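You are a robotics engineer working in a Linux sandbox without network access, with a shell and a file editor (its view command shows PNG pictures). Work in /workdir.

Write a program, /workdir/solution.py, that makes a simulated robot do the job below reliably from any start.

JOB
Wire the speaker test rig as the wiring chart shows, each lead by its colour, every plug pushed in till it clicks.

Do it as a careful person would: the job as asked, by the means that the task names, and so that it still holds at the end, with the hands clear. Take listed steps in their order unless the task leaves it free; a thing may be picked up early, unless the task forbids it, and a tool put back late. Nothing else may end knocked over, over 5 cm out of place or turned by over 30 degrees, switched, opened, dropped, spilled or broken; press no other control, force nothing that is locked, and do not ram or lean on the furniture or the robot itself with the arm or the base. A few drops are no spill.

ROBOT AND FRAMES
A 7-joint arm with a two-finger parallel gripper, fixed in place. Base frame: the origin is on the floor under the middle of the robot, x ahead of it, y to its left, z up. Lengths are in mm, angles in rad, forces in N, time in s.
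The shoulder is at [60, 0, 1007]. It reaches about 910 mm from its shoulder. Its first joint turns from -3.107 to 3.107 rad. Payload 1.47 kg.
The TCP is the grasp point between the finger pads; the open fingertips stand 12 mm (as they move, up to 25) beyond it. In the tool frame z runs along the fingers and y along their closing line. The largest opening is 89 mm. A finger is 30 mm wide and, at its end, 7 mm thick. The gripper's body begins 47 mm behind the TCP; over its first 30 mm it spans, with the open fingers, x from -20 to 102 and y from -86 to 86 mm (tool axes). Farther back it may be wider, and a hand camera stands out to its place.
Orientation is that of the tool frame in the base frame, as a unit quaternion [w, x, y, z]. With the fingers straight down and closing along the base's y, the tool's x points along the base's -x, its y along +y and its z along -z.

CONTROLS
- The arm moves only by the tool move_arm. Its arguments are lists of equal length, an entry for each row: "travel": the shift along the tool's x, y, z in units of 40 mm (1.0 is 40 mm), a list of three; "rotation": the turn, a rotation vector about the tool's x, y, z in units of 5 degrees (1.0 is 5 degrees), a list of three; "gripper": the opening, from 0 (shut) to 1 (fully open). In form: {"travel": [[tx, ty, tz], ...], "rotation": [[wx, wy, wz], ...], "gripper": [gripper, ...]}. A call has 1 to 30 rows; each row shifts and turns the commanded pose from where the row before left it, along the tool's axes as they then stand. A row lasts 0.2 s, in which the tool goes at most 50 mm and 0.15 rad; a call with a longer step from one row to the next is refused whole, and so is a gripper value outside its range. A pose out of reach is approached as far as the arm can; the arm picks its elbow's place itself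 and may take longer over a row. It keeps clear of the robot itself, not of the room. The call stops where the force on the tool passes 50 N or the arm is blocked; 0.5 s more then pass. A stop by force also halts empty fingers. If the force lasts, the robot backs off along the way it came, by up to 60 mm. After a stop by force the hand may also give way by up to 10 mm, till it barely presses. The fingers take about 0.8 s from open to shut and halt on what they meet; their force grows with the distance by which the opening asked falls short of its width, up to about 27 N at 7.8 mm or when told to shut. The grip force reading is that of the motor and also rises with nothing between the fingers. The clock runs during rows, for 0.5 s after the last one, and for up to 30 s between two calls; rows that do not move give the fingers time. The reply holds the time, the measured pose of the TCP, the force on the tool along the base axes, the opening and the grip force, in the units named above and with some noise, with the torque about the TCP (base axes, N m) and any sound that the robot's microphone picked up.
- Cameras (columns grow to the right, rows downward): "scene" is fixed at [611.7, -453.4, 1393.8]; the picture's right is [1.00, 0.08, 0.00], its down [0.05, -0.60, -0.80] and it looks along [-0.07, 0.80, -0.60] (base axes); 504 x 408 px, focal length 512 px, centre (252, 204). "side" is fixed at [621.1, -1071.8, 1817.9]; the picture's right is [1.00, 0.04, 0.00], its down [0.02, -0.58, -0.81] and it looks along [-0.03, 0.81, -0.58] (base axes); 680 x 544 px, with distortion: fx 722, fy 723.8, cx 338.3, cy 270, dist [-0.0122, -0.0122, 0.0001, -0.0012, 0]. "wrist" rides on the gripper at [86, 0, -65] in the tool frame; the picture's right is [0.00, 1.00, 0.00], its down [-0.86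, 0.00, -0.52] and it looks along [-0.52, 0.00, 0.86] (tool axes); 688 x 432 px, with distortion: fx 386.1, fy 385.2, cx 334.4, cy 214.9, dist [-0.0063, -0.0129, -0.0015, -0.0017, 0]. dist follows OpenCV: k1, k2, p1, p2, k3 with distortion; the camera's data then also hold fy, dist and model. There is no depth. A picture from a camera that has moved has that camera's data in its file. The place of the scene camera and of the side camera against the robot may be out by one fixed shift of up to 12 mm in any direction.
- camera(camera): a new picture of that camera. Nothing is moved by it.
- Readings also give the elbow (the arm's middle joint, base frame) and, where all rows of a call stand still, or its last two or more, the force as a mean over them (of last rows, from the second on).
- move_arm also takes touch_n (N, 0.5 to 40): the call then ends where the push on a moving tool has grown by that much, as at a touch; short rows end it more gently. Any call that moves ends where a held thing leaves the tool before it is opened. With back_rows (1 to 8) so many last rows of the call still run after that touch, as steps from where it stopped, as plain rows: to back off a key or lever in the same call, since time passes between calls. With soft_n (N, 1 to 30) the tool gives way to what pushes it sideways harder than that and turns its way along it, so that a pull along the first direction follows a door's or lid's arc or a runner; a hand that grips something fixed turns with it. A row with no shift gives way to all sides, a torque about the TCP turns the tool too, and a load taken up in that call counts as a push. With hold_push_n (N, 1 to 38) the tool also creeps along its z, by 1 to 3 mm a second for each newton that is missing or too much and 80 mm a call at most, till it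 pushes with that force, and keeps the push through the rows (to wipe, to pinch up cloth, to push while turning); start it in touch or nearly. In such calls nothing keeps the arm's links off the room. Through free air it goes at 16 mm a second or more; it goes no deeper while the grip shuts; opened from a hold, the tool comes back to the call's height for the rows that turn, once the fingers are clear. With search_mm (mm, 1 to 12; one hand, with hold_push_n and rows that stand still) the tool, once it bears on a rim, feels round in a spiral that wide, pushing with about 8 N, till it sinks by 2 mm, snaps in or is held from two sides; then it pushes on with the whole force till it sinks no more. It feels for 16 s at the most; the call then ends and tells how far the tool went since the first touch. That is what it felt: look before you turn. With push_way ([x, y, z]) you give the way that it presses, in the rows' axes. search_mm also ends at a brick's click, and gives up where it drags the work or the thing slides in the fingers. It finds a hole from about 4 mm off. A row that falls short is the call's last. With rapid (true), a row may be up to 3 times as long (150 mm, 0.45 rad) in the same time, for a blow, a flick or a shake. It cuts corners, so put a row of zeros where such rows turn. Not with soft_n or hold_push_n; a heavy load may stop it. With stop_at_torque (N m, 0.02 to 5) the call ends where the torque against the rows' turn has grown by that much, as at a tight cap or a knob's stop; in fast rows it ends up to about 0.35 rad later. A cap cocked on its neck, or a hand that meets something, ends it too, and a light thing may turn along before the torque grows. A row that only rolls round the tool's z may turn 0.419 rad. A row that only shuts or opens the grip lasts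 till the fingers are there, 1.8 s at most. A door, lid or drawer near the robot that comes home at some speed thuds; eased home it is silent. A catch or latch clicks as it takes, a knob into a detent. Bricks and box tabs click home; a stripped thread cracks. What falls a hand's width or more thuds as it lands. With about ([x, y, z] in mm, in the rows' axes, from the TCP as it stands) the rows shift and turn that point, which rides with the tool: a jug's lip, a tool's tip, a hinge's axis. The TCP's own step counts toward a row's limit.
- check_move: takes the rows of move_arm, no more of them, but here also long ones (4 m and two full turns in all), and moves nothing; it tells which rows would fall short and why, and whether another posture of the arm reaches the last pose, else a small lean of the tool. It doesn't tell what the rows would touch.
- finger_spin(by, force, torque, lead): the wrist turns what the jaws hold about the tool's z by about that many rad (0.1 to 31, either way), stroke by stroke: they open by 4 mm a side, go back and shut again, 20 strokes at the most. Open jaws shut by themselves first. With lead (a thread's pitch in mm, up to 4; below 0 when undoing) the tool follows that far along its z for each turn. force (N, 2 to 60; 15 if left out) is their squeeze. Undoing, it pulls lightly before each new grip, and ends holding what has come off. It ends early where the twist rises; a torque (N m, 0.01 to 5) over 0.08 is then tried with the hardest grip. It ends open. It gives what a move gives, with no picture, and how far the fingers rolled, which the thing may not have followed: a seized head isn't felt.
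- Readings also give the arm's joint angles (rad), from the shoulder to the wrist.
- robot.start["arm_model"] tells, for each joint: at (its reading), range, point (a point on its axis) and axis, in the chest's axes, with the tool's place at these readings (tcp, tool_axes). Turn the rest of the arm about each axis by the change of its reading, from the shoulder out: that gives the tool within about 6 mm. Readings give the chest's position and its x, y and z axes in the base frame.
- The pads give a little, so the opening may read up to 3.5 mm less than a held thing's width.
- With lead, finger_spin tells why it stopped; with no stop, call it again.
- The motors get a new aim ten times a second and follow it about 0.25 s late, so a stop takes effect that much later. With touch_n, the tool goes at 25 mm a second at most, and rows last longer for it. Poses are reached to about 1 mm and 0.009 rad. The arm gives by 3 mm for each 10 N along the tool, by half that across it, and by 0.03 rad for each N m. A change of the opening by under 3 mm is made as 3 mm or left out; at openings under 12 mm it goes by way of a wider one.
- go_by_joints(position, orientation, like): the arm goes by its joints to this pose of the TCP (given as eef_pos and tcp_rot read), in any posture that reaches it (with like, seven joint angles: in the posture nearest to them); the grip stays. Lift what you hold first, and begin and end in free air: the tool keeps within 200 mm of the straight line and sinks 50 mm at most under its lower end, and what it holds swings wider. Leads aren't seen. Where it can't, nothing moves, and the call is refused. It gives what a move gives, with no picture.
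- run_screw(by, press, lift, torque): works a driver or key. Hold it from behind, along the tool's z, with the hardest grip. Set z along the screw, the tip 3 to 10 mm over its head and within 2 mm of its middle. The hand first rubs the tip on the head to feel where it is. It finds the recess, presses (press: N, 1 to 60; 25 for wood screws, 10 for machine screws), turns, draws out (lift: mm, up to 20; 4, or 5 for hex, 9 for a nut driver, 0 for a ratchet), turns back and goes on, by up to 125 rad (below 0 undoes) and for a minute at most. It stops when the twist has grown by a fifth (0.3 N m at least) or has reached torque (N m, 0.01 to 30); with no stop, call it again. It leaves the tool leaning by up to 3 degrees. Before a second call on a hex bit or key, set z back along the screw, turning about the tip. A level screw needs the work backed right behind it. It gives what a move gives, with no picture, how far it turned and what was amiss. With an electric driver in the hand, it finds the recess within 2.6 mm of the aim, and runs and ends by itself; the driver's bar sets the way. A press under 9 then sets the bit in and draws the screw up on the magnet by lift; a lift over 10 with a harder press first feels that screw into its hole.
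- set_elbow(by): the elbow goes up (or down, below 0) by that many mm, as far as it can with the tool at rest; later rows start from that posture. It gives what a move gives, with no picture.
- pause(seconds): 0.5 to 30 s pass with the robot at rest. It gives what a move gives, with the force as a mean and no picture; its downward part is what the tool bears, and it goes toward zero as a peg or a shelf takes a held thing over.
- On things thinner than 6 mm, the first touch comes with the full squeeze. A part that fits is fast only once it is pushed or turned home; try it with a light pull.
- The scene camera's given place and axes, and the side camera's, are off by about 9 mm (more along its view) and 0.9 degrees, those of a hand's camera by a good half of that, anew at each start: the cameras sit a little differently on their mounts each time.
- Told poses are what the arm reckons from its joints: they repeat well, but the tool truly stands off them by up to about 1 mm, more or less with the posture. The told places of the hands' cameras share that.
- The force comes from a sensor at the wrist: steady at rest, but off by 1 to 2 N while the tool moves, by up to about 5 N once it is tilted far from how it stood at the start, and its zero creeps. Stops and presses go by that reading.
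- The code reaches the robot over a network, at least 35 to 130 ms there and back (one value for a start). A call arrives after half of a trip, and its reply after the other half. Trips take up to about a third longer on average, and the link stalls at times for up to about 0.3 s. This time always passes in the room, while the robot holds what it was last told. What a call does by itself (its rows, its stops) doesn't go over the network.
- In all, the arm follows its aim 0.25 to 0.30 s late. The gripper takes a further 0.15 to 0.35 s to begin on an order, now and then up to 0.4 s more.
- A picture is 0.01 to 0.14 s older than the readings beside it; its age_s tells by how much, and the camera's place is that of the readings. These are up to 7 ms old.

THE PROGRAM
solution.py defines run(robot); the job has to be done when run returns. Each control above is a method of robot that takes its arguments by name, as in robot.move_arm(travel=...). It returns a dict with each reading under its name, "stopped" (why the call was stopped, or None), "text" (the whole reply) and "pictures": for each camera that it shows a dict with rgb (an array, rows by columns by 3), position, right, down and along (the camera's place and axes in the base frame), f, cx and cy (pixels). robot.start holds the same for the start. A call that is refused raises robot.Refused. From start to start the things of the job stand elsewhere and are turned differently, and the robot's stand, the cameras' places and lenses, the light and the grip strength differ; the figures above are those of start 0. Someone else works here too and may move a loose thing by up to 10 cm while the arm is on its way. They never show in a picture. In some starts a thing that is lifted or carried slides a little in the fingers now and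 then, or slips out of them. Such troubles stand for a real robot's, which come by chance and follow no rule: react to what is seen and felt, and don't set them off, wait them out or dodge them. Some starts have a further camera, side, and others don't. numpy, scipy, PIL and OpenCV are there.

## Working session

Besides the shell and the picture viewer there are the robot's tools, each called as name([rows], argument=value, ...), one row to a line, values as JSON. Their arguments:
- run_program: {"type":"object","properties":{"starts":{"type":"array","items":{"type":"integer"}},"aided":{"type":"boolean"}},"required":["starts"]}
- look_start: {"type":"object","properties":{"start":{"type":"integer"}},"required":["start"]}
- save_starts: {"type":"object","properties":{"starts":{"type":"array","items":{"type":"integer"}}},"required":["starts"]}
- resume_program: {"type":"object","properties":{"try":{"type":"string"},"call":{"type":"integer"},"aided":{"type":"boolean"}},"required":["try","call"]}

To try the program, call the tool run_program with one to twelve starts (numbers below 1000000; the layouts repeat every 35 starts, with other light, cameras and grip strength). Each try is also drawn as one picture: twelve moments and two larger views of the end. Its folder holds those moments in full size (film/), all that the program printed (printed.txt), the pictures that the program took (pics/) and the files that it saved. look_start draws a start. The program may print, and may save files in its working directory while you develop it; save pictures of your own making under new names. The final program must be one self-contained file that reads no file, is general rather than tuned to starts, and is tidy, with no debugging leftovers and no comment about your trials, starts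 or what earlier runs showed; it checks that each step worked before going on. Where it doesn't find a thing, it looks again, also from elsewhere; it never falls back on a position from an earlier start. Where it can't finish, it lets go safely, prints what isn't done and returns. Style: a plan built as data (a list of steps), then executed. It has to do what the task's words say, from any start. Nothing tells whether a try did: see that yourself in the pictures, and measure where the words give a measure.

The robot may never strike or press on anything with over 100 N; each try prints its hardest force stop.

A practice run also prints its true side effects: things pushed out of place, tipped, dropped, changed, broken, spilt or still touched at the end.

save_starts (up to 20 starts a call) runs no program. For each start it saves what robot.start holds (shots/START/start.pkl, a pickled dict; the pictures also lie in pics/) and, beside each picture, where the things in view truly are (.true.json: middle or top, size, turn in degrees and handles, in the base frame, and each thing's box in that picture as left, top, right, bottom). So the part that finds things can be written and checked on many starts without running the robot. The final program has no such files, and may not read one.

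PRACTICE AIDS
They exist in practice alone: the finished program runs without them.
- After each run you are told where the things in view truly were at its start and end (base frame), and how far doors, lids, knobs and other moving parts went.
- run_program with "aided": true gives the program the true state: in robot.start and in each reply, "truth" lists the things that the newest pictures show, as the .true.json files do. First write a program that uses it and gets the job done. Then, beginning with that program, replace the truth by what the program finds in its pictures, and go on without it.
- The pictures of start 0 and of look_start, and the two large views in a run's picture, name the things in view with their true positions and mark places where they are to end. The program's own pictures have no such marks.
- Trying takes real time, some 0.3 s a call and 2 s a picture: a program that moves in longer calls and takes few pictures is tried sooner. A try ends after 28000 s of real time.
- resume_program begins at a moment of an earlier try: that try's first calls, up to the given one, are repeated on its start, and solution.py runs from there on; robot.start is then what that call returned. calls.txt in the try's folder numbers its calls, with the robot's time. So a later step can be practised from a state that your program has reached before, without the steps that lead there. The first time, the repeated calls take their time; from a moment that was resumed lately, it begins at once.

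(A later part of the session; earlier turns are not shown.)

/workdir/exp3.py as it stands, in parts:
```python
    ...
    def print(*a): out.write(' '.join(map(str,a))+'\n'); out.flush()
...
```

```bash
cd /workdir && cat build.sh && wc -l parts/*.py && cat parts/p1_base.py
```

```text
cd /workdir; cat parts/p1_base.py parts/p2_rig.py parts/p3_plugs.py parts/p4_job.py > final.py
if [ "$1" = final ]; then cp final.py solution.py; else cat final.py parts/dev.py parts/dev2.py $1 > solution.py; fi
python3 -m py_compile solution.py
   52 parts/dev.py
   13 parts/dev2.py
  190 parts/p1_base.py
  157 parts/p2_rig.py
  112 parts/p3_plugs.py
  286 parts/p4_job.py
  810 total
"""Wire the speaker test rig as its chart shows.

The hand camera is calibrated on the rig's sockets and on the fingertips. Each plug is then found, taken
by its flats, checked in the hand and pushed into its socket till it clicks.

Rig frame: u runs along the row of boxes to the right, v into their fronts, w up from the table.
Plug frame: s runs along the plug from the front of its body towards the tip. Lengths are in mm.
"""
import cv2
import numpy as np
from scipy import ndimage
from scipy.optimize import least_squares
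from scipy.spatial.transform import Rotation

UP = np.array([0.0, 0.0, 1.0])
FULL_OPENING = 89.0
ELBOW_SWIVEL = np.radians(38)
MAST = np.array([-91.0, 167.0])

SOCKETS = ["tone generator OUT", "amplifier IN", "amplifier OUT", "crossover IN", "crossover HIGH",
           "crossover LOW", "treble speaker IN", "bass speaker IN"]
SOCKET_U = np.array([-211.4, -140.4, -98.4, -41.0, 0.0, 41.0, 104.5, 196.4])
SOCKET_HEIGHT = 33.0
SOCKET_RADIUS = 3.9

PLUG_RADIUS = 7.0
PIN_LENGTH = 30.0
PIN = [(0.0, 3.1), (29.0, 3.1), (PIN_LENGTH, 2.2)]
BODY = [(-30.0, 6.3), (-29.3, PLUG_RADIUS), (-0.7, PLUG_RADIUS), (0.0, 6.3)]
CONE = [(-40.0, 2.9), (-30.0, 4.3)]
CONE_MIDDLE = -35.0

TILT = np.radians(22)
GRASP_BEHIND = 26.5
FINGER_AHEAD = 23.2
FINGER_BELOW = 28.4
GRASP_OPENING = 24.0
HANG = 311.0


class Trouble(Exception):
    """A step did not work."""


def unit(vector):
    return vector / np.linalg.norm(vector, axis=-1, keepdims=True)


def turn(rotation_vector):
    return Rotation.from_rotvec(rotation_vector).as_matrix()


def turn_between(a, b):
    """The rotation vector, in a's axes, that takes orientation a to b."""
    return Rotation.from_matrix(a.T @ b).as_rotvec()


def direction(heading):
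    return np.array([np.cos(heading), np.sin(heading), 0.0])


def wrap(angle):
    return (angle + np.pi) % (2 * np.pi) - np.pi


def hand_axes(heading, tilt, roll=0.0):
    """The tool pointing down, its fingers tilted ahead along the heading, the camera behind them."""
    ahead = direction(heading)
    z = ahead * np.sin(tilt) - UP * np.cos(tilt)
    y = np.cross(UP, ahead)
    return turn(ahead * roll) @ np.column_stack([np.cross(y, z), y, z])


class Joints:
    """The arm's model: where joint angles put the tool, and which angles give a pose."""

    def __init__(self, start):
        model = start["arm_model"]
        self.chest = np.array(start["chest position"], float)
        self.frame = np.array(start["chest axes"], float).T
        self.at, self.limits = np.array(model["at"]), np.array(model["range"])
        self.points, self.spindles = np.array(model["point"]), unit(np.array(model["axis"]))
        self.tcp, self.tool_axes = np.array(model["tcp"]), np.array(model["tool_axes"]).T

    def forward(self, angles):
        """The tool's place and axes, and a point on each joint's axis."""
        axes, shift, pivots = self.frame, self.chest, []
        for point, spin in zip(self.points, turn(self.spindles * (angles - self.at)[:, None])):
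            pivots.append(axes @ point + shift)
            axes, shift = axes @ spin, axes @ (point - spin @ point) + shift
        return axes @ self.tcp + shift, axes @ self.tool_axes, pivots

    def strain(self, angles, pivots, side):
        """What speaks against a posture: joints near their ends, a straight wrist, the elbow near the mast."""
        line = unit(pivots[4] - pivots[1])
        left, upper_arm = unit(np.cross(UP, line)), pivots[3] - pivots[1]
        swivel = np.arctan2(upper_arm @ left, upper_arm @ np.cross(line, left))
        room = np.minimum(angles - self.limits[:, 0], self.limits[:, 1] - angles)
        to_mast = min(np.linalg.norm((pivots[1] + share * upper_arm)[:2] - MAST) for share in (0.7, 0.85, 1.0))
        return np.r_[0.3 * (swivel - ELBOW_SWIVEL * side), 3 * np.maximum(0, 0.4 - room),
                     max(0, 0.5 - angles[5]), max(0, 135 - to_mast) / 20, 2 * max(0, 0.35 - angles[1])]

    def solve(self, place, axes, side):
        """The easiest posture for this pose with the elbow out to the left (1) or right (-1), and its strain."""
        def misses(angles):
            tcp, tool_axes, pivots = self.forward(angles)
            return np.r_[(tcp - place) / 5, 40 * turn_between(tool_axes, axes), self.strain(angles, pivots, side)]

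        bearing = np.arctan2(*(place - self.points[0] - self.chest)[1::-1])
        seed = np.array([bearing + 0.7 * side, 0.75, -side, 2.0, 1.2 * side, 0.7, 2.2 * side])
        bounds = self.limits[:, 0] + 0.03, self.limits[:, 1] - 0.03
        fit = least_squares(misses, seed, bounds=bounds, max_nfev=60, ftol=1e-4)
        reached = np.abs(fit.fun[:6]).max() < 0.5 and fit.x[6] * side > -0.5
        return fit.x, np.linalg.norm(fit.fun) if reached else np.inf

    def route(self, first, last):
        """Sets of angles that lead from the first to the last, with the tool on a straight line."""
        ends = self.forward(first)[0], self.forward(last)[0]
        hops = max(1, int(np.ceil(np.abs(last - first).max() / 0.7)))
        route = []
        for share in np.arange(1, hops + 1) / hops:
            even, place = first + share * (last - first), ends[0] + share * (ends[1] - ends[0])
            route.append(least_squares(lambda angles: np.r_[(self.forward(angles)[0] - place) / 20, angles - even],
                                       even, max_nfev=10).x)
        return route


class Arm:
    """Moves the tool to poses given in the base frame, and keeps the latest readings."""

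    def __init__(self, robot):
        self.robot = robot
        self.joints = Joints(robot.start)
        self.note(robot.start)
        self.side = 1
        self.grip = min(1.0, robot.start["opening"] / FULL_OPENING)

    def note(self, reply):
        w, x, y, z = reply["tcp_rot"]
        self.reply = reply
        self.place = np.array(reply["eef_pos"], float)
        self.axes = Rotation.from_quat([x, y, z, w]).as_matrix()
        self.angles = np.array(reply["joint angles"], float)
        return reply

    def move(self, place=None, axes=None, opening=None, step=30.0, rest=0, smooth=False, **options):
        """A straight move in rows of about step mm, then so many rows at rest."""
        shift = np.zeros(3) if place is None else place - self.place
        spin = np.zeros(3) if axes is None else turn_between(self.axes, axes)
        if opening is not None:
            self.grip = opening / FULL_OPENING
        count = int(np.clip(np.ceil(max(np.linalg.norm(shift) / step, np.linalg.norm(spin) / 0.09)), 1, 30 - rest))
        done = (1 - np.cos(np.linspace(0, np.pi, count + 1))) / 2 if smooth else np.linspace(0, 1, count + 1)
        shares = np.r_[np.diff(done), np.zeros(rest)]
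        travel = [((self.axes @ turn(spin * so_far)).T @ shift * share / 40.0).tolist()
                  for so_far, share in zip(np.r_[done, np.ones(rest)], shares)]
        rotation = (shares[:, None] * spin / np.radians(5.0)).tolist()
        return self.note(self.robot.move_arm(travel=travel, rotation=rotation, gripper=[self.grip] * len(shares), **options))

    def shift(self, by, **options):
        return self.move(self.place + by, **options)

    def force(self):
        return np.array(self.reply.get("mean force", self.reply["wrist_force"]), float)

    def hop(self, place, axes, angles):
        x, y, z, w = Rotation.from_matrix(axes).as_quat().tolist()
        try:
            self.note(self.robot.go_by_joints(position=place.tolist(), orientation=[w, x, y, z], like=angles.tolist()))
        except self.robot.Refused:
            return False
        return True

    def go(self, place, axes):
        """Go through free air by the joints, in short hops along the straight line, to an easy posture."""
        goal, _ = self.joints.solve(place, axes, self.side)
        for angles in self.joints.route(self.angles, goal)[:-1]:
            self.hop(*self.joints.forward(angles)[:2], angles)
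        if not self.hop(place, axes, goal):
            self.move(place, axes)
        return self.is_at(place, axes)

    def glide(self, place, axes):
        """Go so softly that a hanging lead does not swing. Where the arm is cramped it goes by its joints."""
        if max(self.joints.solve(*pose, self.side)[1] for pose in ((self.place, self.axes), (place, axes))) < 0.4:
            self.move(place, axes, step=min(12.0, np.linalg.norm(place - self.place) / 14 + 0.1), smooth=True)
        return self.go(place, axes)

    def is_at(self, place, axes):
        return np.linalg.norm(self.place - place) < 5 and np.linalg.norm(turn_between(self.axes, axes)) < 0.05
```

```bash
cd /workdir && cat parts/p2_rig.py parts/p3_plugs.py
```

```text
class View:
    """One picture with its camera. The mount is a correction [turn, shift] in the camera's own axes."""

    def __init__(self, picture, mount=np.zeros(6)):
        self.rgb = np.asarray(picture["rgb"], np.float32)
        self.gray = self.rgb.mean(axis=2)
        self.told_place = np.array(picture["position"], float)
        left, _, right = np.linalg.svd(np.column_stack([picture["right"], picture["down"], picture["along"]]))
        self.told_axes = left @ right
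        self.focal = np.array([picture["f"], picture.get("fy", picture["f"])], float)
        self.centre = np.array([picture["cx"], picture["cy"]], float)
        self.distortion = np.array(picture.get("dist", np.zeros(5)), float)
        self.set_mount(mount)

    def set_mount(self, mount):
        self.place = self.told_place + self.told_axes @ mount[3:]
        self.axes = self.told_axes @ turn(mount[:3])

    def pixels(self, points):
        local = (np.asarray(points) - self.place) @ self.axes
        depth = np.maximum(local[..., 2], 1e-3)
        x, y = np.clip(local[..., 0] / depth, -1.6, 1.6), np.clip(local[..., 1] / depth, -1.2, 1.2)
        k1, k2, p1, p2, k3 = self.distortion
        r2 = x * x + y * y
        gain = 1 + r2 * (k1 + r2 * (k2 + r2 * k3))
        bent = np.stack([x * gain + 2 * p1 * x * y + p2 * (r2 + 2 * x * x),
                         y * gain + 2 * p2 * x * y + p1 * (r2 + 2 * y * y)], axis=-1)
        return bent * self.focal + self.centre

    def rays(self, pixels):
        matrix = np.array([[self.focal[0], 0, self.centre[0]], [0, self.focal[1], self.centre[1]], [0, 0, 1]])
        flat = cv2.undistortPoints(np.asarray(pixels, float).reshape(-1, 1, 2), matrix, self.distortion)[:, 0]
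        return unit(np.c_[flat, np.ones(len(flat))] @ self.axes.T)

    def on_plane(self, pixels, point, normal):
        rays = self.rays(pixels)
        return self.place + rays * ((point - self.place) @ normal / (rays @ normal))[:, None]

    def shows(self, points, margin=2):
        at = self.pixels(points)
        return np.all((at >= margin) & (at < np.array(self.gray.shape[::-1]) - margin), axis=-1)

    def sample(self, image, points):
        """The image's values where these points appear."""
        at = self.pixels(points).astype(np.float32)
        flat = at.reshape(-1, 2)
        width = min(len(flat), 4096)
        grid = np.resize(flat, (-(-len(flat) // width), width, 2))
        values = cv2.remap(image, grid, None, cv2.INTER_LINEAR, borderMode=cv2.BORDER_REPLICATE)
        return values.reshape(-1, *image.shape[2:])[:len(flat)].reshape(at.shape[:-1] + image.shape[2:])


class Rig:
    """The row of boxes: its frame and the places of its sockets."""

    def __init__(self, origin, heading):
        self.origin, self.heading = np.array(origin, float), heading
        self.ahead = direction(heading)
        self.right = np.cross(self.ahead, UP)
        self.axes = np.column_stack([self.right, self.ahead, UP])
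        self.table = self.origin[2]
        self.sockets = self.at(SOCKET_U, 0.0, SOCKET_HEIGHT)

    def at(self, u, v, w):
        return self.origin + np.stack(np.broadcast_arrays(u, v, w), axis=-1) @ self.axes.T

    def local(self, points):
        return (points - self.origin) @ self.axes

    def pose(self, u, v, w, heading=0.0, tilt=0.0, roll=0.0):
        """A pose of the tool, its angles in degrees."""
        return self.at(u, v, w), hand_axes(self.heading + np.radians(heading), np.radians(tilt), np.radians(roll))


def dark_spots(view):
    """Pixels of small dark spots that have light all round them."""
    gray = cv2.GaussianBlur(view.gray, (0, 0), 0.7)
    shade = gray / (cv2.morphologyEx(gray, cv2.MORPH_CLOSE, np.ones((13, 13), np.uint8)) + 1)
    labels, count = ndimage.label(shade < 0.72)
    spots = []
    for number, box in enumerate(ndimage.find_objects(labels), 1):
        rows, columns = np.nonzero(labels[box] == number)
        if 4 <= len(rows) <= 130 and len(rows) > 0.5 * labels[box].size and max(labels[box].shape) <= 14:
            weight = 0.8 - shade[box][rows, columns]
            spots.append([np.average(columns, weights=weight) + box[1].start,
                          np.average(rows, weights=weight) + box[0].start])
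    return np.array(spots).reshape(-1, 2)


def green_on_top(view, rig):
    """Whether the crossover's green lid is where this placing of the rig has it."""
    colour = view.sample(view.rgb, rig.at(np.linspace(-50, 50, 11)[:, None], [12.0, 25.0], 80.0))
    return np.mean(colour[..., 1] > 1.08 * colour[..., [0, 2]].max(axis=-1)) > 0.35


def locate_rig(view):
    """Match the row of sockets to the dark spots of one picture. Their spacing gives the distance."""
    spots = dark_spots(view)
    if len(spots) < 5:
        return None
    rays = view.rays(spots)
    spots, rays = spots[rays[:, 2] < -0.2], rays[rays[:, 2] < -0.2]
    slopes = rays / -rays[:, 2:]
    found = []
    for first, second in ((1, 5), (3, 6), (2, 5), (0, 3), (4, 7)):
        span = slopes[None] - slopes[:, None]
        drop = (SOCKET_U[second] - SOCKET_U[first]) / (np.linalg.norm(span, axis=2) + 1e-9)
        facing = span[..., 0] * slopes[:, None, 1] - span[..., 1] * slopes[:, None, 0] > 0
        for i, j in zip(*np.nonzero(facing & (drop > 120) & (drop < 650))):
            right = unit(span[i, j])
            middle = view.place + slopes[i] * drop[i, j] - right * SOCKET_U[first]
            misses = np.linalg.norm(view.pixels(middle + SOCKET_U[:, None] * right)[:, None] - spots, axis=2)
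            score = np.maximum(0, 1 - (misses.min(axis=1) / 3.5) ** 2).sum()
            if score > 5.2:
                found.append((score, middle - UP * SOCKET_HEIGHT, np.arctan2(right[0], -right[1])))
    for _, origin, heading in sorted(found, key=lambda match: -match[0]):
        if green_on_top(view, Rig(origin, heading)):
            return Rig(origin, heading)
    return None


def see_socket(view, rig, index, reach=9.0):
    """The pixel of a socket's middle, or None where it isn't seen whole and free."""
    cell = 0.25
    steps = np.arange(-reach - 7, reach + 7.1, cell)
    grid = rig.sockets[index] + steps[None, :, None] * rig.right + steps[:, None, None] * UP
    if not view.shows(grid[::8, ::8]).all() or unit(rig.sockets[index] - view.place) @ rig.ahead < 0.4:
        return None
    patch = view.sample(view.gray, grid)
    across = np.arange(-7, 7.1, cell)
    radius = np.hypot(across[:, None], across)
    ring = (radius > SOCKET_RADIUS + 1.6) & (radius < 7)
    fit = cv2.matchTemplate(patch, (radius > SOCKET_RADIUS).astype(np.float32), cv2.TM_CCOEFF_NORMED)
    _, best, _, (column, row) = cv2.minMaxLoc(fit)
    window = (slice(row, row + len(across)), slice(column, column + len(across)))
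    light, dark = np.median(patch[window][ring]), patch[window][radius < 1.5].mean()
    if best < 0.8 or dark > 0.7 * light or np.ptp(np.percentile(patch[window][ring], [2, 98])) > 0.45 * (light - dark):
        return None
    weight = np.clip((light - patch[window]) / (light - dark) - 0.25, 0, 0.5) * (radius < SOCKET_RADIUS + 2)
    return view.pixels((grid[window] * weight[..., None]).sum(axis=(0, 1)) / weight.sum())


def calibrate(sightings, rig):
    """Fit the camera's mount and the rig's frame to sightings (view, socket numbers, pixels)."""
    scale = np.array([0.01, 0.01, 0.01, 1.0, 1.0, 1.0])

    def misses(x):
        sockets, errors = Rig(x[6:9], x[9] / 100).sockets, [x[:3] / 3, x[3:6] / 15]
        for view, numbers, pixels in sightings:
            view.set_mount(x[:6] * scale)
            errors.append((view.pixels(sockets[numbers]) - pixels).ravel())
        return np.concatenate(errors)

    fit = least_squares(misses, np.r_[np.zeros(6), rig.origin, rig.heading * 100], loss="soft_l1")
    return Rig(fit.x[6:9], fit.x[9] / 100), fit.x[:6] * scale, np.median(np.abs(fit.fun[6:]))


class Plug:
    """A plug's pose: the middle of its body's front and the way its pin points."""

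    def __init__(self, front, axis, colour=None):
        self.front, self.axis, self.colour = front, axis, colour
        self.heading = np.arctan2(axis[1], axis[0])
        self.across = unit(np.cross(UP, axis))

    def at(self, s, t=0.0):
        s, t = np.broadcast_arrays(s, t)
        return self.front + s[..., None] * self.axis + t[..., None] * self.across

    def turned(self, angle):
        """The same plug, swung round the place where the fingers take it."""
        axis = turn(UP * angle) @ self.axis
        return Plug(self.at(-20.0) + 20 * axis, axis, self.colour)

    def outline(self, view, rings):
        """The corners of a part's outline in a picture. The part is given as (s, radius) of its rings."""
        angles = (np.arange(8) + 0.5) * np.pi / 4
        spokes = np.cos(angles)[:, None] * self.across + np.sin(angles)[:, None] * np.cross(self.axis, self.across)
        pixels = view.pixels(np.concatenate([self.at(s) + spokes * radius / np.cos(np.pi / 8) for s, radius in rings]))
        return pixels[cv2.convexHull(pixels.astype(np.float32), returnPoints=False)[:, 0]]


def cover(corners, pixels):
    """How far a convex outline covers each of these pixels, from 0 to 1."""
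    normals = unit((np.roll(corners, -1, axis=0) - corners + 1e-9) @ np.array([[0.0, -1.0], [1.0, 0.0]]))
    return np.clip(0.5 - (pixels @ normals.T - np.sum(normals * corners, axis=1)).max(axis=-1) / 2, 0, 1)


def ramp(value, none, full):
    return np.clip((value - none) / (full - none), 0, 1).astype(np.float32)


class Scene:
    """One picture of the table, sorted into the leads' colours by how it differs from the wood."""

    def __init__(self, view, rig):
        self.view, self.rig = view, rig
        table = rig.at(np.arange(-400.0, 255.0, 5.0)[:, None], np.arange(-225.0, -10.0, 5.0), 0.0)
        shades = np.log(cv2.GaussianBlur(view.rgb, (0, 0), 0.7) + 4)
        shades -= np.median(view.sample(shades, table[view.shows(table)]), axis=0)
        warm, golden, light = shades[..., 0] - shades[..., 1], shades[..., 1] - shades[..., 2], shades.mean(axis=2)
        wide = cv2.medianBlur(np.clip(128 + 80 * light, 0, 255).astype(np.uint8), 91)
        light = light - np.clip((wide.astype(np.float32) - 128) / 80, -0.5, 0.5)
        cool = -warm - golden
        self.maps = {"red": ramp(warm, 0.2, 0.55), "blue": ramp(cool, 0.65, 1.05),
                     "yellow": ramp(golden, 0.15, 0.45) * ramp(warm, 0.45, 0.3),
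                     "white": ramp(cool, 0.1, 0.24) * ramp(cool, 0.75, 0.55) * ramp(light, -0.3, -0.05)}
        dull = ramp(self.maps["red"] + self.maps["blue"] + self.maps["yellow"], 0.8, 0.3)
        self.black, self.metal = ramp(light, -0.45, -0.85) * dull, ramp(light, -0.1, -0.3) * dull

    def likeness(self, colour, cones, headings):
        """How much a plug of this colour shows with its black cone at these places, at these headings."""
        axes = np.stack([np.cos(headings), np.sin(headings), 0 * headings], axis=-1)

        def share(image, along, aside):
            s, t = (grid.ravel()[:, None] for grid in np.meshgrid(along, aside))
            spots = cones[..., None, :] + (s - CONE_MIDDLE) * axes[..., None, :] + t * np.cross(UP, axes)[..., None, :]
            return (self.view.sample(image, spots) * self.view.shows(spots)).mean(axis=-1)

        paint, body = self.maps[colour], np.linspace(-26, -4, 6)
        flanks = np.minimum(share(paint, body, [-12.0, -14.0]), share(paint, body, [12.0, 14.0]))
        return ((share(paint, body, [-4.5, 0.0, 4.5]) - flanks) * share(self.black, [-37.0, -35.0, -33.0], [-1.0, 1.0])
                * (0.7 + 0.3 * share(self.metal, np.linspace(12, 26, 4), [0.0]))
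                * (1 - share(self.black, [-36.0, -30.0], [-11.0, 11.0])))

    def refine(self, plug):
        """Fit the outlines of body, cone and pin of a plug that lies flat."""
        box = self.view.pixels(plug.at(np.array([-46.0, 36.0])[:, None], np.array([-13.0, 13.0]))).reshape(-1, 2)
        inside = np.zeros(self.black.shape, np.uint8)
        cv2.fillConvexPoly(inside, np.round(box[[0, 1, 3, 2]]).astype(np.int32), 1)
        rows, columns = np.nonzero(inside)
        pixels = np.c_[columns, rows].astype(float)
        paint, black, metal = (image[rows, columns] for image in (self.maps[plug.colour], self.black, self.metal))
        cone_nearer = plug.axis @ (plug.front - self.view.place) > 0

        def moved(x):
            return Plug(plug.at(x[0], x[1]), direction(plug.heading + x[2] / 20), plug.colour)

        def misses(x):
            body, cone, pin = (cover(moved(x).outline(self.view, part), pixels) for part in (BODY, CONE, PIN))
            body, cone, pin = ((body * (1 - cone), cone, pin * (1 - body)) if cone_nearer else
                               (body * (1 - pin), cone * (1 - body), pin))
            return np.r_[body - paint, cone - black, 0.5 * (pin - metal)]

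        return moved(least_squares(misses, np.zeros(3), max_nfev=20, ftol=1e-5).x)

    def plugs(self, colour):
        """The plugs of this colour that lie on the table, the clearest first."""
        grid = self.rig.at(np.arange(-480.0, 290.0, 1.5), np.arange(-250.0, -6.0, 1.5)[:, None], PLUG_RADIUS)
        black = cv2.GaussianBlur(self.view.sample(self.black, grid) * self.view.shows(grid), (0, 0), 1.5)
        paint = cv2.blur(self.view.sample(self.maps[colour], grid), (17, 17))
        cones = grid[(black > 0.3) & (black >= cv2.dilate(black, np.ones((3, 3))) - 0.08) & (paint > 0.05)]
        if len(cones) == 0:
            return []
        headings = np.radians(np.arange(0.0, 360.0, 5.0))
        bodies = cones[:, None] + 20 * np.array([direction(heading) for heading in headings])
        scores = self.likeness(colour, cones[:, None], headings) * (self.rig.local(bodies)[..., 1] < -6)
        found = []
        while scores.max() > 0.55 and len(found) < 3:
            number, way = np.unravel_index(scores.argmax(), scores.shape)
            axis = direction(headings[way])
            found.append(self.refine(Plug(cones[number] - CONE_MIDDLE * axis, axis, colour)))
            found[-1].score = scores.max()
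            scores[np.linalg.norm(cones - cones[number], axis=1) < 8] = 0
            for s in (-25.0, -15.0, -5.0):
                scores[np.linalg.norm(bodies - found[-1].at(s), axis=2) < 11] = 0
        return found
```

```bash
cd /workdir && cat parts/p4_job.py parts/dev.py parts/dev2.py
```

```text
class Job:
    """The steps of the job, and what is known about the rig and the leads."""

    def __init__(self, robot):
        self.robot, self.arm = robot, Arm(robot)
        self.rig, self.mount = None, np.zeros(6)
        self.filled, self.last_seen = {}, {}
        self.held = None

    def look(self):
        return View(self.robot.camera(camera="wrist")["pictures"]["wrist"], self.mount)

    def strain(self, poses, side):
        return max(self.arm.joints.solve(place, axes, side)[1] for place, axes in poses)

    def easiest(self, poses):
        """Of poses that serve alike, the first that is easy, or else the least strained."""
        strains = []
        for pose in poses:
            strains.append(self.strain([pose], self.arm.side))
            if strains[-1] < 0.3:
                break
        return poses[int(np.argmin(strains))]

    def rise(self, height):
        u, v, w = self.rig.local(self.arm.place)
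        if w < height - 5:
            self.arm.move(self.rig.at(u, min(v, -45.0), height))

    def take_side(self, side):
        """Swing the elbow over. The hand makes a whole turn as it does, so this is done high up."""
        if side != self.arm.side:
            self.rise(110)
            pose = self.rig.pose(-60, -130, 300)
            self.arm.go(*pose)
            self.arm.side = side
            self.arm.go(*pose)

    def find_rig(self):
        arm = self.arm
        for bearing, reach in ((28, 430), (45, 430), (10, 430), (28, 520), (28, 360), (62, 430), (-10, 430)):
            bearing, heading = np.radians(bearing), np.radians(bearing + 12)
            arm.go(direction(bearing) * 500 + UP * 1050, hand_axes(heading, np.radians(12)))
            arm.move(direction(bearing) * reach + UP * 1030, hand_axes(heading, np.radians(28)), opening=0, rest=1)
            self.rig = locate_rig(self.look())
            if self.rig:
                return
        raise Trouble("the rig was not found")

    def calibrate(self):
        sightings = []
        for pose in CALIBRATION_POSES:
            self.arm.go(*self.rig.pose(*pose))
            view = self.look()
            seen = {number: see_socket(view, self.rig, number) for number in range(len(SOCKETS))}
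            seen = {number: pixel for number, pixel in seen.items() if pixel is not None}
            if seen:
                sightings.append((view, list(seen), np.array(list(seen.values()))))
        if len(sightings) < 5:
            raise Trouble("too few sockets were seen")
        self.rig, self.mount, miss = calibrate(sightings, self.rig)
        if miss > 1.5:
            raise Trouble("the sockets do not fit the rig's layout")
        return miss

    def loose(self, scene, colour):
        """The plugs of a colour in a picture that lie on the table and are in no socket."""
        def is_in(plug, socket):
            pixel = scene.view.pixels(plug.at(CONE_MIDDLE))
            cone = self.rig.sockets[socket] + CONE_MIDDLE * self.rig.ahead
            return np.linalg.norm(scene.view.on_plane(pixel, cone, UP)[0] - cone) < 9

        return [plug for plug in scene.plugs(colour) if not any(is_in(plug, socket) for socket in self.filled)]

    def survey(self, colour):
        """Look from above till the lead's loose plugs are found. Gives them from left to right."""
        wanted = 2 - list(self.filled.values()).count(colour)
        near = self.last_seen.get(colour, 0.0)
        stations = [(np.clip(near, -260, 170), -115)]
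        stations += sorted(((u, v) for u in (-260, -60, 150) for v in (-100, -165)), key=lambda at: abs(at[0] - near))
        found = []
        self.rise(110)
        for u, v in stations:
            self.arm.go(*self.easiest([self.rig.pose(u, v, 200, heading) for heading in (0, 20, -20, 40, -40)]))
            scene = Scene(self.look(), self.rig)
            for other in scene.maps:
                plugs = self.loose(scene, other)
                if plugs:
                    self.last_seen[other] = np.mean([self.rig.local(plug.front)[0] for plug in plugs])
                if other == colour:
                    found += [new for new in plugs if all(np.linalg.norm(new.at(-15) - old.at(-15)) > 12 for old in found)]
            if len(found) >= wanted:
                break
        if not found:
            raise Trouble(f"no loose {colour} plug was found")
        return sorted(found[:wanted], key=lambda plug: self.rig.local(plug.at(CONE_MIDDLE))[0])

    def grasp_pose(self, plug, lift=0.0):
        return plug.at(-GRASP_BEHIND) + UP * (FINGER_BELOW - PLUG_RADIUS + lift), hand_axes(plug.heading, TILT)

    def take(self, plug, skew):
        """Look again from close by, feel for the table on both sides of the plug and grip its flats."""
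        arm = self.arm
        arm.move(opening=GRASP_OPENING + 35 * abs(skew))
        for _ in range(3):
            arm.go(*self.grasp_pose(plug.turned(skew), 85))
            before = plug
            near = self.loose(Scene(self.look(), self.rig), plug.colour)
            plug = min(near, key=lambda other: np.linalg.norm(other.front - before.front), default=None)
            if plug is None or np.linalg.norm(plug.at(-15) - before.at(-15)) > 25:
                raise Trouble(f"the {before.colour} plug is no longer there")
            if np.linalg.norm(plug.front - before.front) < 8:
                break
        plug = plug.turned(skew)
        arm.go(*self.grasp_pose(plug, 30))
        arm.move(*self.grasp_pose(plug, 6), step=4, touch_n=4)
        if not arm.reply["stopped"]:
            arm.move(*self.grasp_pose(plug, -4), step=0.8, touch_n=2)
        arm.shift(UP * 0.4)
        arm.move(opening=0, rest=1)
        if not 11.5 < arm.reply["opening"] < 16:
            raise Trouble(f"the fingers did not close on the {plug.colour} plug's flats")
        ahead = unit(np.cross(arm.axes[:, 1], UP))
        front = ahead * GRASP_BEHIND - UP * (FINGER_BELOW - PLUG_RADIUS + 0.4)
        self.held = Plug(front @ arm.axes, ahead @ arm.axes, plug.colour)

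    def check_hold(self):
        if self.arm.reply["opening"] < 11:
            colour, self.held = self.held.colour, None
            raise Trouble(f"the {colour} plug slipped out")

    def hanging_pose(self, u, clearance):
        """An easy pose in which the lead hangs free, its lower plug over u and so far off the table."""
        poses = []
        for tilt, heading in ((22, 0), (10, 0), (32, 0), (0, 0), (10, 15), (-12, 0), (0, 20), (-12, 20), (-12, 35),
                              (40, 0), (22, -20), (10, -30)):
            place, axes = self.rig.pose(u, -120, HANG + clearance + 0.65 * (tilt - 22), heading, tilt)
            poses.append((place + direction(self.rig.heading + np.radians(heading)) * (70 - 0.6 * tilt), axes))
        return self.easiest(poses)

    def carry(self, u, free_side):
        """Lift the lead till it hangs, take it across, and lower it at u with its free plug to that side."""
        arm, rig = self.arm, self.rig
        self.rise(100)
        first, last = rig.local(arm.place)[0], u + 60 * free_side
        for at in np.linspace(first, last, 2 + int(abs(last - first) / 250)):
            arm.glide(*self.hanging_pose(at, 28))
            self.check_hold()
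        arm.glide(*self.hanging_pose(last, -25))
        arm.glide(*self.easiest([rig.pose(u, -80, 100, heading, 22) for heading in (0, 15, -15, 30)]))
        self.check_hold()

    def lay_down(self):
        arm = self.arm
        u, v, _ = self.rig.local(arm.place)
        arm.move(self.rig.at(u, v - 15, 45))
        arm.move(self.rig.at(u, v - 15, FINGER_BELOW + 0.5), step=1.5, touch_n=3)
        self.let_go()

    def let_go(self):
        self.arm.move(opening=GRASP_OPENING, rest=1)
        self.held = None
        if self.rig.local(self.arm.place)[1] > -36:
            self.arm.shift(-self.rig.ahead * 8, step=8)
        self.arm.shift(UP * 30, step=15)

    def socket_pose(self, socket, depth, lift=0.0):
        """The tool's pose that holds the plug in line with a socket, its tip so deep in."""
        tilt = np.arctan2(self.held.axis[2], -self.held.axis[0])
        axes = hand_axes(self.rig.heading, tilt)
        return self.rig.sockets[socket] + self.rig.ahead * depth + UP * (lift + 1.2) - axes @ self.held.at(PIN_LENGTH), axes

    def line_up(self, socket):
        arm = self.arm
        self.rise(100)
        arm.go(*self.socket_pose(socket, -22, 45))
        arm.move(*self.socket_pose(socket, -22), rest=2)
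        self.check_hold()
        return self.see_held(socket)

    def enter(self, socket, offset):
        """Bring the pin into the socket's mouth, trying round the expected place where it meets the front."""
        arm, rig = self.arm, self.rig
        rings = [(0.0, 1), (2.6, 6), (5.0, 10)]
        for radius, count in rings:
            for angle in np.arange(count) * 2 * np.pi / count:
                aside = offset + radius * (np.cos(angle) * UP + np.sin(angle) * rig.right)
                place, axes = self.socket_pose(socket, -5)
                arm.move(place + aside, axes, step=8, rest=2)
                self.check_hold()
                if np.linalg.norm(place + aside - arm.place) > 0.5:
                    arm.move(place + aside, axes, rest=2)
                rest = arm.force()
                arm.shift(rig.ahead * 14, step=1.0, rest=2, touch_n=5)
                if rig.local(arm.place + arm.axes @ self.held.at(PIN_LENGTH))[1] > 6:
                    return rest
                arm.shift(-rig.ahead * 4, step=4)
        raise Trouble(f"the pin did not enter the {SOCKETS[socket]} socket")

    def push_home(self, rest):
        """Push on in short steps, giving way to the sides, till the click. False where the plug slides in the fingers."""
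        arm, rig = self.arm, self.rig
        for _ in range(20):
            aside, push, down = (arm.force() - rest) @ rig.axes * [1, -1, 1]
            room = -FINGER_AHEAD - rig.local(arm.place)[1]
            if push > 40 or room < 0.3:
                return False
            give = np.clip(0.15 * np.array([aside, 0.0, down]), -0.8, 0.8)
            arm.shift(rig.axes @ give + rig.ahead * np.clip(room / 2, 1.5, 4.0), step=1.5, rest=2)
            if "heard" in arm.reply:
                return True
        return False

    def ease_off(self, rest):
        push = (rest - self.arm.force()) @ self.rig.ahead
        self.arm.shift(-self.rig.ahead * max(0.0, 0.12 * (push - 3)), rest=2)

    def insert(self, socket):
        offset = self.line_up(socket)
        rest = self.enter(socket, offset)
        clicked = self.push_home(rest)
        self.ease_off(rest)
        colour = self.held.colour
        self.let_go()
        if not clicked:
            raise Trouble("no click")
        self.filled[socket] = colour
        self.last_seen[colour] = SOCKET_U[socket]

    def plan_grasp(self, plug, goal):
        """Pick the elbow's side, and by how much the fingers are to turn the plug as they close on it."""
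        options = []
        for side in (self.arm.side, -self.arm.side):
            at_goal = self.strain([goal], side)
            for skew in np.radians([0, 8, -8, 16, -16]):
                strain = self.strain([self.grasp_pose(plug.turned(skew), lift) for lift in (0, 85)], side)
                options.append((max(strain, at_goal) + 3 * abs(skew) + 0.4 * (side != self.arm.side), side, skew))
                if strain < 0.4:
                    break
            if min(options)[0] < 0.4:
                break
        cost, side, skew = min(options)
        if cost == np.inf:
            raise Trouble(f"the {plug.colour} plug is out of reach")
        self.take_side(side)
        return skew

    def park(self, colour, hold, u):
        plug = self.survey(colour)[hold]
        self.take(plug, self.plan_grasp(plug, self.rig.pose(u, -100, 30, 0, 22)))
        self.carry(u, 1 if hold == 0 else -1)
        self.lay_down()
        self.last_seen[colour] = u - 40

    def plug_in(self, colour, hold, socket, land=None):
        plug = self.survey(colour)[hold]
        self.take(plug, self.plan_grasp(plug, self.rig.pose(SOCKET_U[socket], -30, 56, 0, 22)))
        if land is not None:
            self.carry(land, 1 if hold == 0 else -1)
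        self.insert(socket)


CALIBRATION_POSES = [(0, -130, 220, 0, 20, 0), (-130, -110, 150, -15, 20, 0), (-100, -70, 100, 0, 25, 20),
                     (-100, -50, 150, 10, -5, -15), (0, -60, 100, 0, 22, 0), (30, -70, 130, 0, 30, -25),
                     (120, -80, 100, 0, 22, 0), (170, -110, 140, 40, 20, 0), (60, -110, 200, 0, 0, 20),
                     (0, -120, 120, 0, 35, 0)]
PLAN = [("find_rig",), ("calibrate",), ("park", "white", -1, -240), ("plug_in", "blue", -1, 6, 140),
        ("plug_in", "blue", 0, 4), ("plug_in", "red", 0, 5, 70),
        ("plug_in", "red", 0, 7), ("plug_in", "yellow", -1, 3), ("plug_in", "yellow", 0, 2),
        ("plug_in", "white", -1, 1), ("plug_in", "white", 0, 0)]


def run(robot):
    job = Job(robot)
    for name, *details in PLAN:
        for attempt in range(3):
            try:
                getattr(job, name)(*details)
                break
            except Trouble as trouble:
                print(trouble)
                job.let_go()
        else:
            return

import pickle,sys,time as _time,traceback
LOG=[]; OUT=open('log.txt','w')
np.set_printoptions(suppress=True,linewidth=220,precision=1)
def say(*a): OUT.write(' '.join(map(str,a))+'\n'); OUT.flush()
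def keep(**k): LOG.append(k)
def dump(): pickle.dump(LOG,open('log.pkl','wb'))
_Job,_Arm,_run=Job,Arm,run
JOB=[None]
def tplug(t):
    y,p=np.radians(t['yaw']+90),np.radians(t.get('tilt',90)); ax=direction(y)*np.sin(p)-UP*np.cos(p)
    return Plug(np.array(t['centre'])+5*ax,ax,t['name'].split()[0])
def show(rig,p): return '(%.0f,%.0f,%.0f h%.0f p%.0f)'%(*rig.local(p.front),np.degrees(wrap(p.heading-rig.heading)),np.degrees(np.arcsin(p.axis[2])))
class Arm(_Arm):
    calls=0
    def note(self,reply):
        r=_Arm.note(self,reply); j=JOB[0]; Arm.calls+=1
        who=[f.name for f in traceback.extract_stack()[:-1] if f.name not in('move','shift','hop','note','wrapped')][-1]
        short=reply.get('out of reach, approached as far as the arm can')
        if j and j.rig:
            if short or (reply.get('heard') and (who,reply['heard'])!=('push_home','snap')) or (reply.get('stopped') and who not in('take','lay_down')): say('   !',who,'call',Arm.calls-1,j.rig.local(self.place),(reply.get('stopped') or '')[:60].replace('the force on the tool changed by as much as','touch'),short or '',reply.get('heard') or '')
            keep(tag='move',who=who,call=Arm.calls-1,at=j.rig.local(self.place),force=self.force()@j.rig.axes,opening=reply['opening'],angles=self.angles,heard=reply.get('heard'),stopped=reply.get('stopped'))
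        return r
    def hop(self,*a):
        ok=_Arm.hop(self,*a)
        if not ok: Arm.calls+=1; say('   ! hop refused',a[0],a[2])
        return ok
    def go(self,*a,**k):
        ok=_Arm.go(self,*a,**k)
        if not ok: say('   ! go failed',a[0],self.place,self.angles)
        return ok
class Job(_Job):
    def __init__(self,robot): _Job.__init__(self,robot); JOB[0]=self; self.truth=[]
    def look(self):
        rep=self.robot.camera(camera='wrist'); Arm.calls+=1; pic=rep['pictures']['wrist']
        self.truth=[tplug(t) for t in rep.get('truth') or [] if t['name'].endswith(' plug')]
        who=[f.name for f in traceback.extract_stack()[:-1] if f.name!='wrapped'][-1]
        keep(tag='look',who=who,call=Arm.calls-1,pic=pic,place=self.arm.place,axes=self.arm.axes,opening=self.arm.reply['opening'],truth=rep.get('truth'),mount=self.mount,rig=self.rig and (self.rig.origin,self.rig.heading),filled=dict(self.filled),held=self.held and (self.held.front,self.held.axis,self.held.colour))
        return View(pic,self.mount)
def trace(name,after=None):
    f=getattr(Job,name)
    def wrapped(self,*a,**k):
        if not after: say(name,*a,'call',Arm.calls-1,'t',self.arm.reply['time'])
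        try: r=f(self,*a,**k)
        except Trouble as t: say('  TROUBLE in',name,t); raise
        if after: after(self,r,*a)
        return r
    setattr(Job,name,wrapped)
def run(robot):
    try: _run(robot)
    finally:
        say('end; filled',JOB[0].filled,'calls',Arm.calls); dump()
def see_held(self,socket):
    self.look(); a=self.arm; want=a.place+a.axes@self.held.front
    t=min(self.truth,key=lambda p:np.linalg.norm(p.front-want))
    say('  held truth-nominal',(t.front-want)@self.rig.axes,show(self.rig,t))
    if np.linalg.norm(t.front-want)>3.5 or abs(t.axis[2])>0.03:
        self.held=Plug((t.front-a.place)@a.axes*[1,0,1],unit(t.axis@a.axes*[1,0,1]),t.colour)
    return np.zeros(3)
Job.see_held=see_held
for n in ('park','plug_in'): trace(n)
trace('calibrate',lambda s,r:say('calibrated',r.round(2),s.rig.origin,np.degrees(s.rig.heading).round(1),s.mount*[100,100,100,1,1,1]))
trace('survey',lambda s,r,c:say('  found',*[show(s.rig,p) for p in r],'| true',*[show(s.rig,p) for p in s.truth if p.colour==c and p.front[2]<765]))
trace('take',lambda s,r,p,skew:say('  took at',s.rig.local(s.arm.place),s.arm.reply['opening'],s.arm.reply['gripper_force'],'side',s.arm.side,'skew',round(np.degrees(skew))))
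trace('push_home',lambda s,r,rest:say('  pushed',r,s.rig.local(s.arm.place),[int(round(-(l['force']-rest@s.rig.axes)[1])) for l in LOG[-9:] if l['tag']=='move']))
```

```bash
cd /workdir && tail -n 25 runs/015_start10/log.txt | cut -c1-230; ls runs; ls runs/015_start10; cat looks.py; python3 - <<'E'
import pickle,numpy as np
np.set_printoptions(suppress=True,precision=1,linewidth=200)
L=pickle.load(open('runs/015_start10/log.pkl','rb'))
for l in L:
    if l['tag']=='move' and (l['stopped'] and l['who'] not in('take','lay_down') or l['call']>445): print(l['call'],l['who'],l['at'],l['force'],l['opening'],(l['stopped'] or '')[:50],l['heard'])
E
```

```text
  pushed True [-97.4 -25.2  56.2] [0, 7, 7, 6, 9, 14, 12, 12, 13]
plug_in white -1 1 call 362 t 563.1
  found (-339,-91,7 h37 p0) (-246,-67,7 h15 p0) | true (-339,-89,7 h36 p-0) (-245,-67,7 h15 p-5)
   ! hop refused [ 322.4  241.7 1014. ] [ 2.6  0.5 -2.   2.   0.2  1.6  2.7]
   ! hop refused [ 352.1  205.8 1039.5] [ 3.   0.5 -2.5  2.2  0.3  1.4  2.7]
  took at [-240.1  -90.5   29.5] 14.0 27.9 side -1 skew 0
  held truth-nominal [ 0.4 -2.3 -0.6] (-140,-55,33 h-1 p-4)
  pushed True [-139.7  -25.1   54.1] [1, 2, 7, 6, 11, 16, 17, 17, 17]
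plug_in white 0 0 call 408 t 630.5
  found (-285,-102,7 h62 p0) | true (-284,-102,7 h62 p-0)
  took at [-264.5 -116.5   30. ] 13.5 27.7 side -1 skew -16
   ! hop refused [239.5 356.6 838.1] [ 0.1  0.   1.3  2.5 -1.   0.8 -2.7]
  held truth-nominal [-1.  -1.   0.9] (-212,-54,35 h0 p4)
  pushed False [-209.9  -22.5   55.6] [3, 5, 5, 10, 17, 22, 25, 18, 18]
  TROUBLE in plug_in no click
plug_in white 0 0 call 446 t 686.4
  TROUBLE in survey no loose white plug was found
  TROUBLE in plug_in no loose white plug was found
plug_in white 0 0 call 464 t 705.8
  found (321,-27,7 h-99 p0) | true
   ! go call 481 [251.9 -63.5 112. ] the force on the tool passed its limit at 66 N (the readings  
   ! go failed [679.   30.5 852.9] [619.5  32.1 851.5] [-0.8  0.8  1.2  1.8 -1.1  1.2 -1.7]
  TROUBLE in take the white plug is no longer there
  TROUBLE in plug_in the white plug is no longer there
end; filled {6: 'blue', 4: 'blue', 5: 'red', 7: 'red', 3: 'yellow', 2: 'yellow', 1: 'white'} calls 485
002_start1
004_start0
005_start0
006_start0
006_start10
006_start15
006_start28
006_start4
006_start9
007_start28
008_start0
008_start10
008_start15
008_start4
009_start10
009_start4
010_start0
011_start0
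012_start0
013_start0
014_start0
015_start0
015_start10
calls.txt
film
film.png
log.pkl
log.txt
pics
printed.txt
solution.py
import sys,pickle,cv2,numpy as np,glob
run=glob.glob('runs/%s*'%sys.argv[1])[0]; L=[l for l in pickle.load(open(run+'/log.pkl','rb')) if l['tag']=='look']
sel=sys.argv[2:]
L=[l for l in L if l['who'] in sel or str(l['call']) in sel]
cols=3 if len(L)>4 else 2; sc=1 if len(L)<=4 else 0.75
T=[]
for l in L:
    i=np.ascontiguousarray(np.asarray(l['pic']['rgb'])[::-1,::-1,::-1]); i=cv2.resize(i,None,fx=sc,fy=sc,interpolation=cv2.INTER_AREA); cv2.putText(i,'%d %s'%(l['call'],l['who']),(5,20),0,0.6,(0,255,0),2); T.append(i)
while len(T)%cols: T.append(T[0]*0)
cv2.imwrite('tmp/a.png',np.vstack([np.hstack(T[i:i+cols]) for i in range(0,len(T),cols)]))
346 enter [-98.9 -54.8  56.4] [ 0.6 -1.3 -0.7] 14.0 stopped in row 9: the force on the tool changed by None
446 let_go [-209.2  -29.2  120.6] [ 1.2 -1.5 -0.1] 23.7  None
447 go [-225.2  -57.4  147.3] [ 0.9 -1.6  0.2] 23.7  None
448 go [-243.4  -85.9  173.1] [ 0.9 -2.1  0.3] 23.7  None
449 go [-260.3 -115.2  200.2] [ 1.6 -0.7  1. ] 23.7  None
451 go [-259.6 -100.3  199.8] [ 1.3 -1.   0.4] 23.7  None
453 go [-259.6 -165.3  200.3] [ 0.9 -1.1  0.5] 23.7  None
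455 go [-60.4 -99.7 200.1] [ 1.5 -0.9  0.5] 23.7  None
457 go [ -60.4 -165.3  200.3] [ 1.3 -1.2  0.7] 23.7  None
459 go [149.5 -99.5 199.4] [ 1.6 -0.6  0.5] 23.7  None
461 go [ 148.7 -165.1  200.2] [ 1.3 -0.8  0.6] 23.7  None
463 let_go [ 149.8 -165.3  200.1] [ 1.4 -0.7  0.6] 23.7  None
464 let_go [ 149.8 -165.   230.4] [ 1.3 -0.8  0.6] 23.7  None
465 go [-260.2 -115.2  200. ] [ 1.8 -1.1  0.5] 23.7  None
467 go [-259.5  -99.8  199.9] [ 1.4 -0.8  0.6] 23.7  None
469 go [-259.8 -165.2  199.7] [ 1.3 -0.8  0.6] 23.7  None
471 go [-60.4 -99.9 199.6] [ 1.7 -1.   0.7] 23.7  None
473 go [ -59.8 -164.7  199.9] [ 1.3 -0.9  0.8] 23.7  None
475 go [149.4 -99.7 200.5] [ 1.6 -0.8  0.6] 23.7  None
477 go [ 149.7 -164.3  200.4] [ 1.2 -0.6  0.7] 23.7  None
479 take [ 149.5 -164.3  200.4] [ 1.3 -0.7  0.8] 23.7  None
480 go [223.2 -93.  157.1] [ 1.2 -1.3  0.6] 23.7  None
481 go [251.9 -63.5 112. ] [ 0.7 -4.1  0.8] 19.2 the force on the tool passed its limit at 66 N (th None
483 let_go [251.9 -65.3 111.4] [ 0.8 -4.8  0.3] 23.1  None
484 let_go [252.4 -65.6 138.1] [ 0.5 -8.  -3.3] 22.9  None
```

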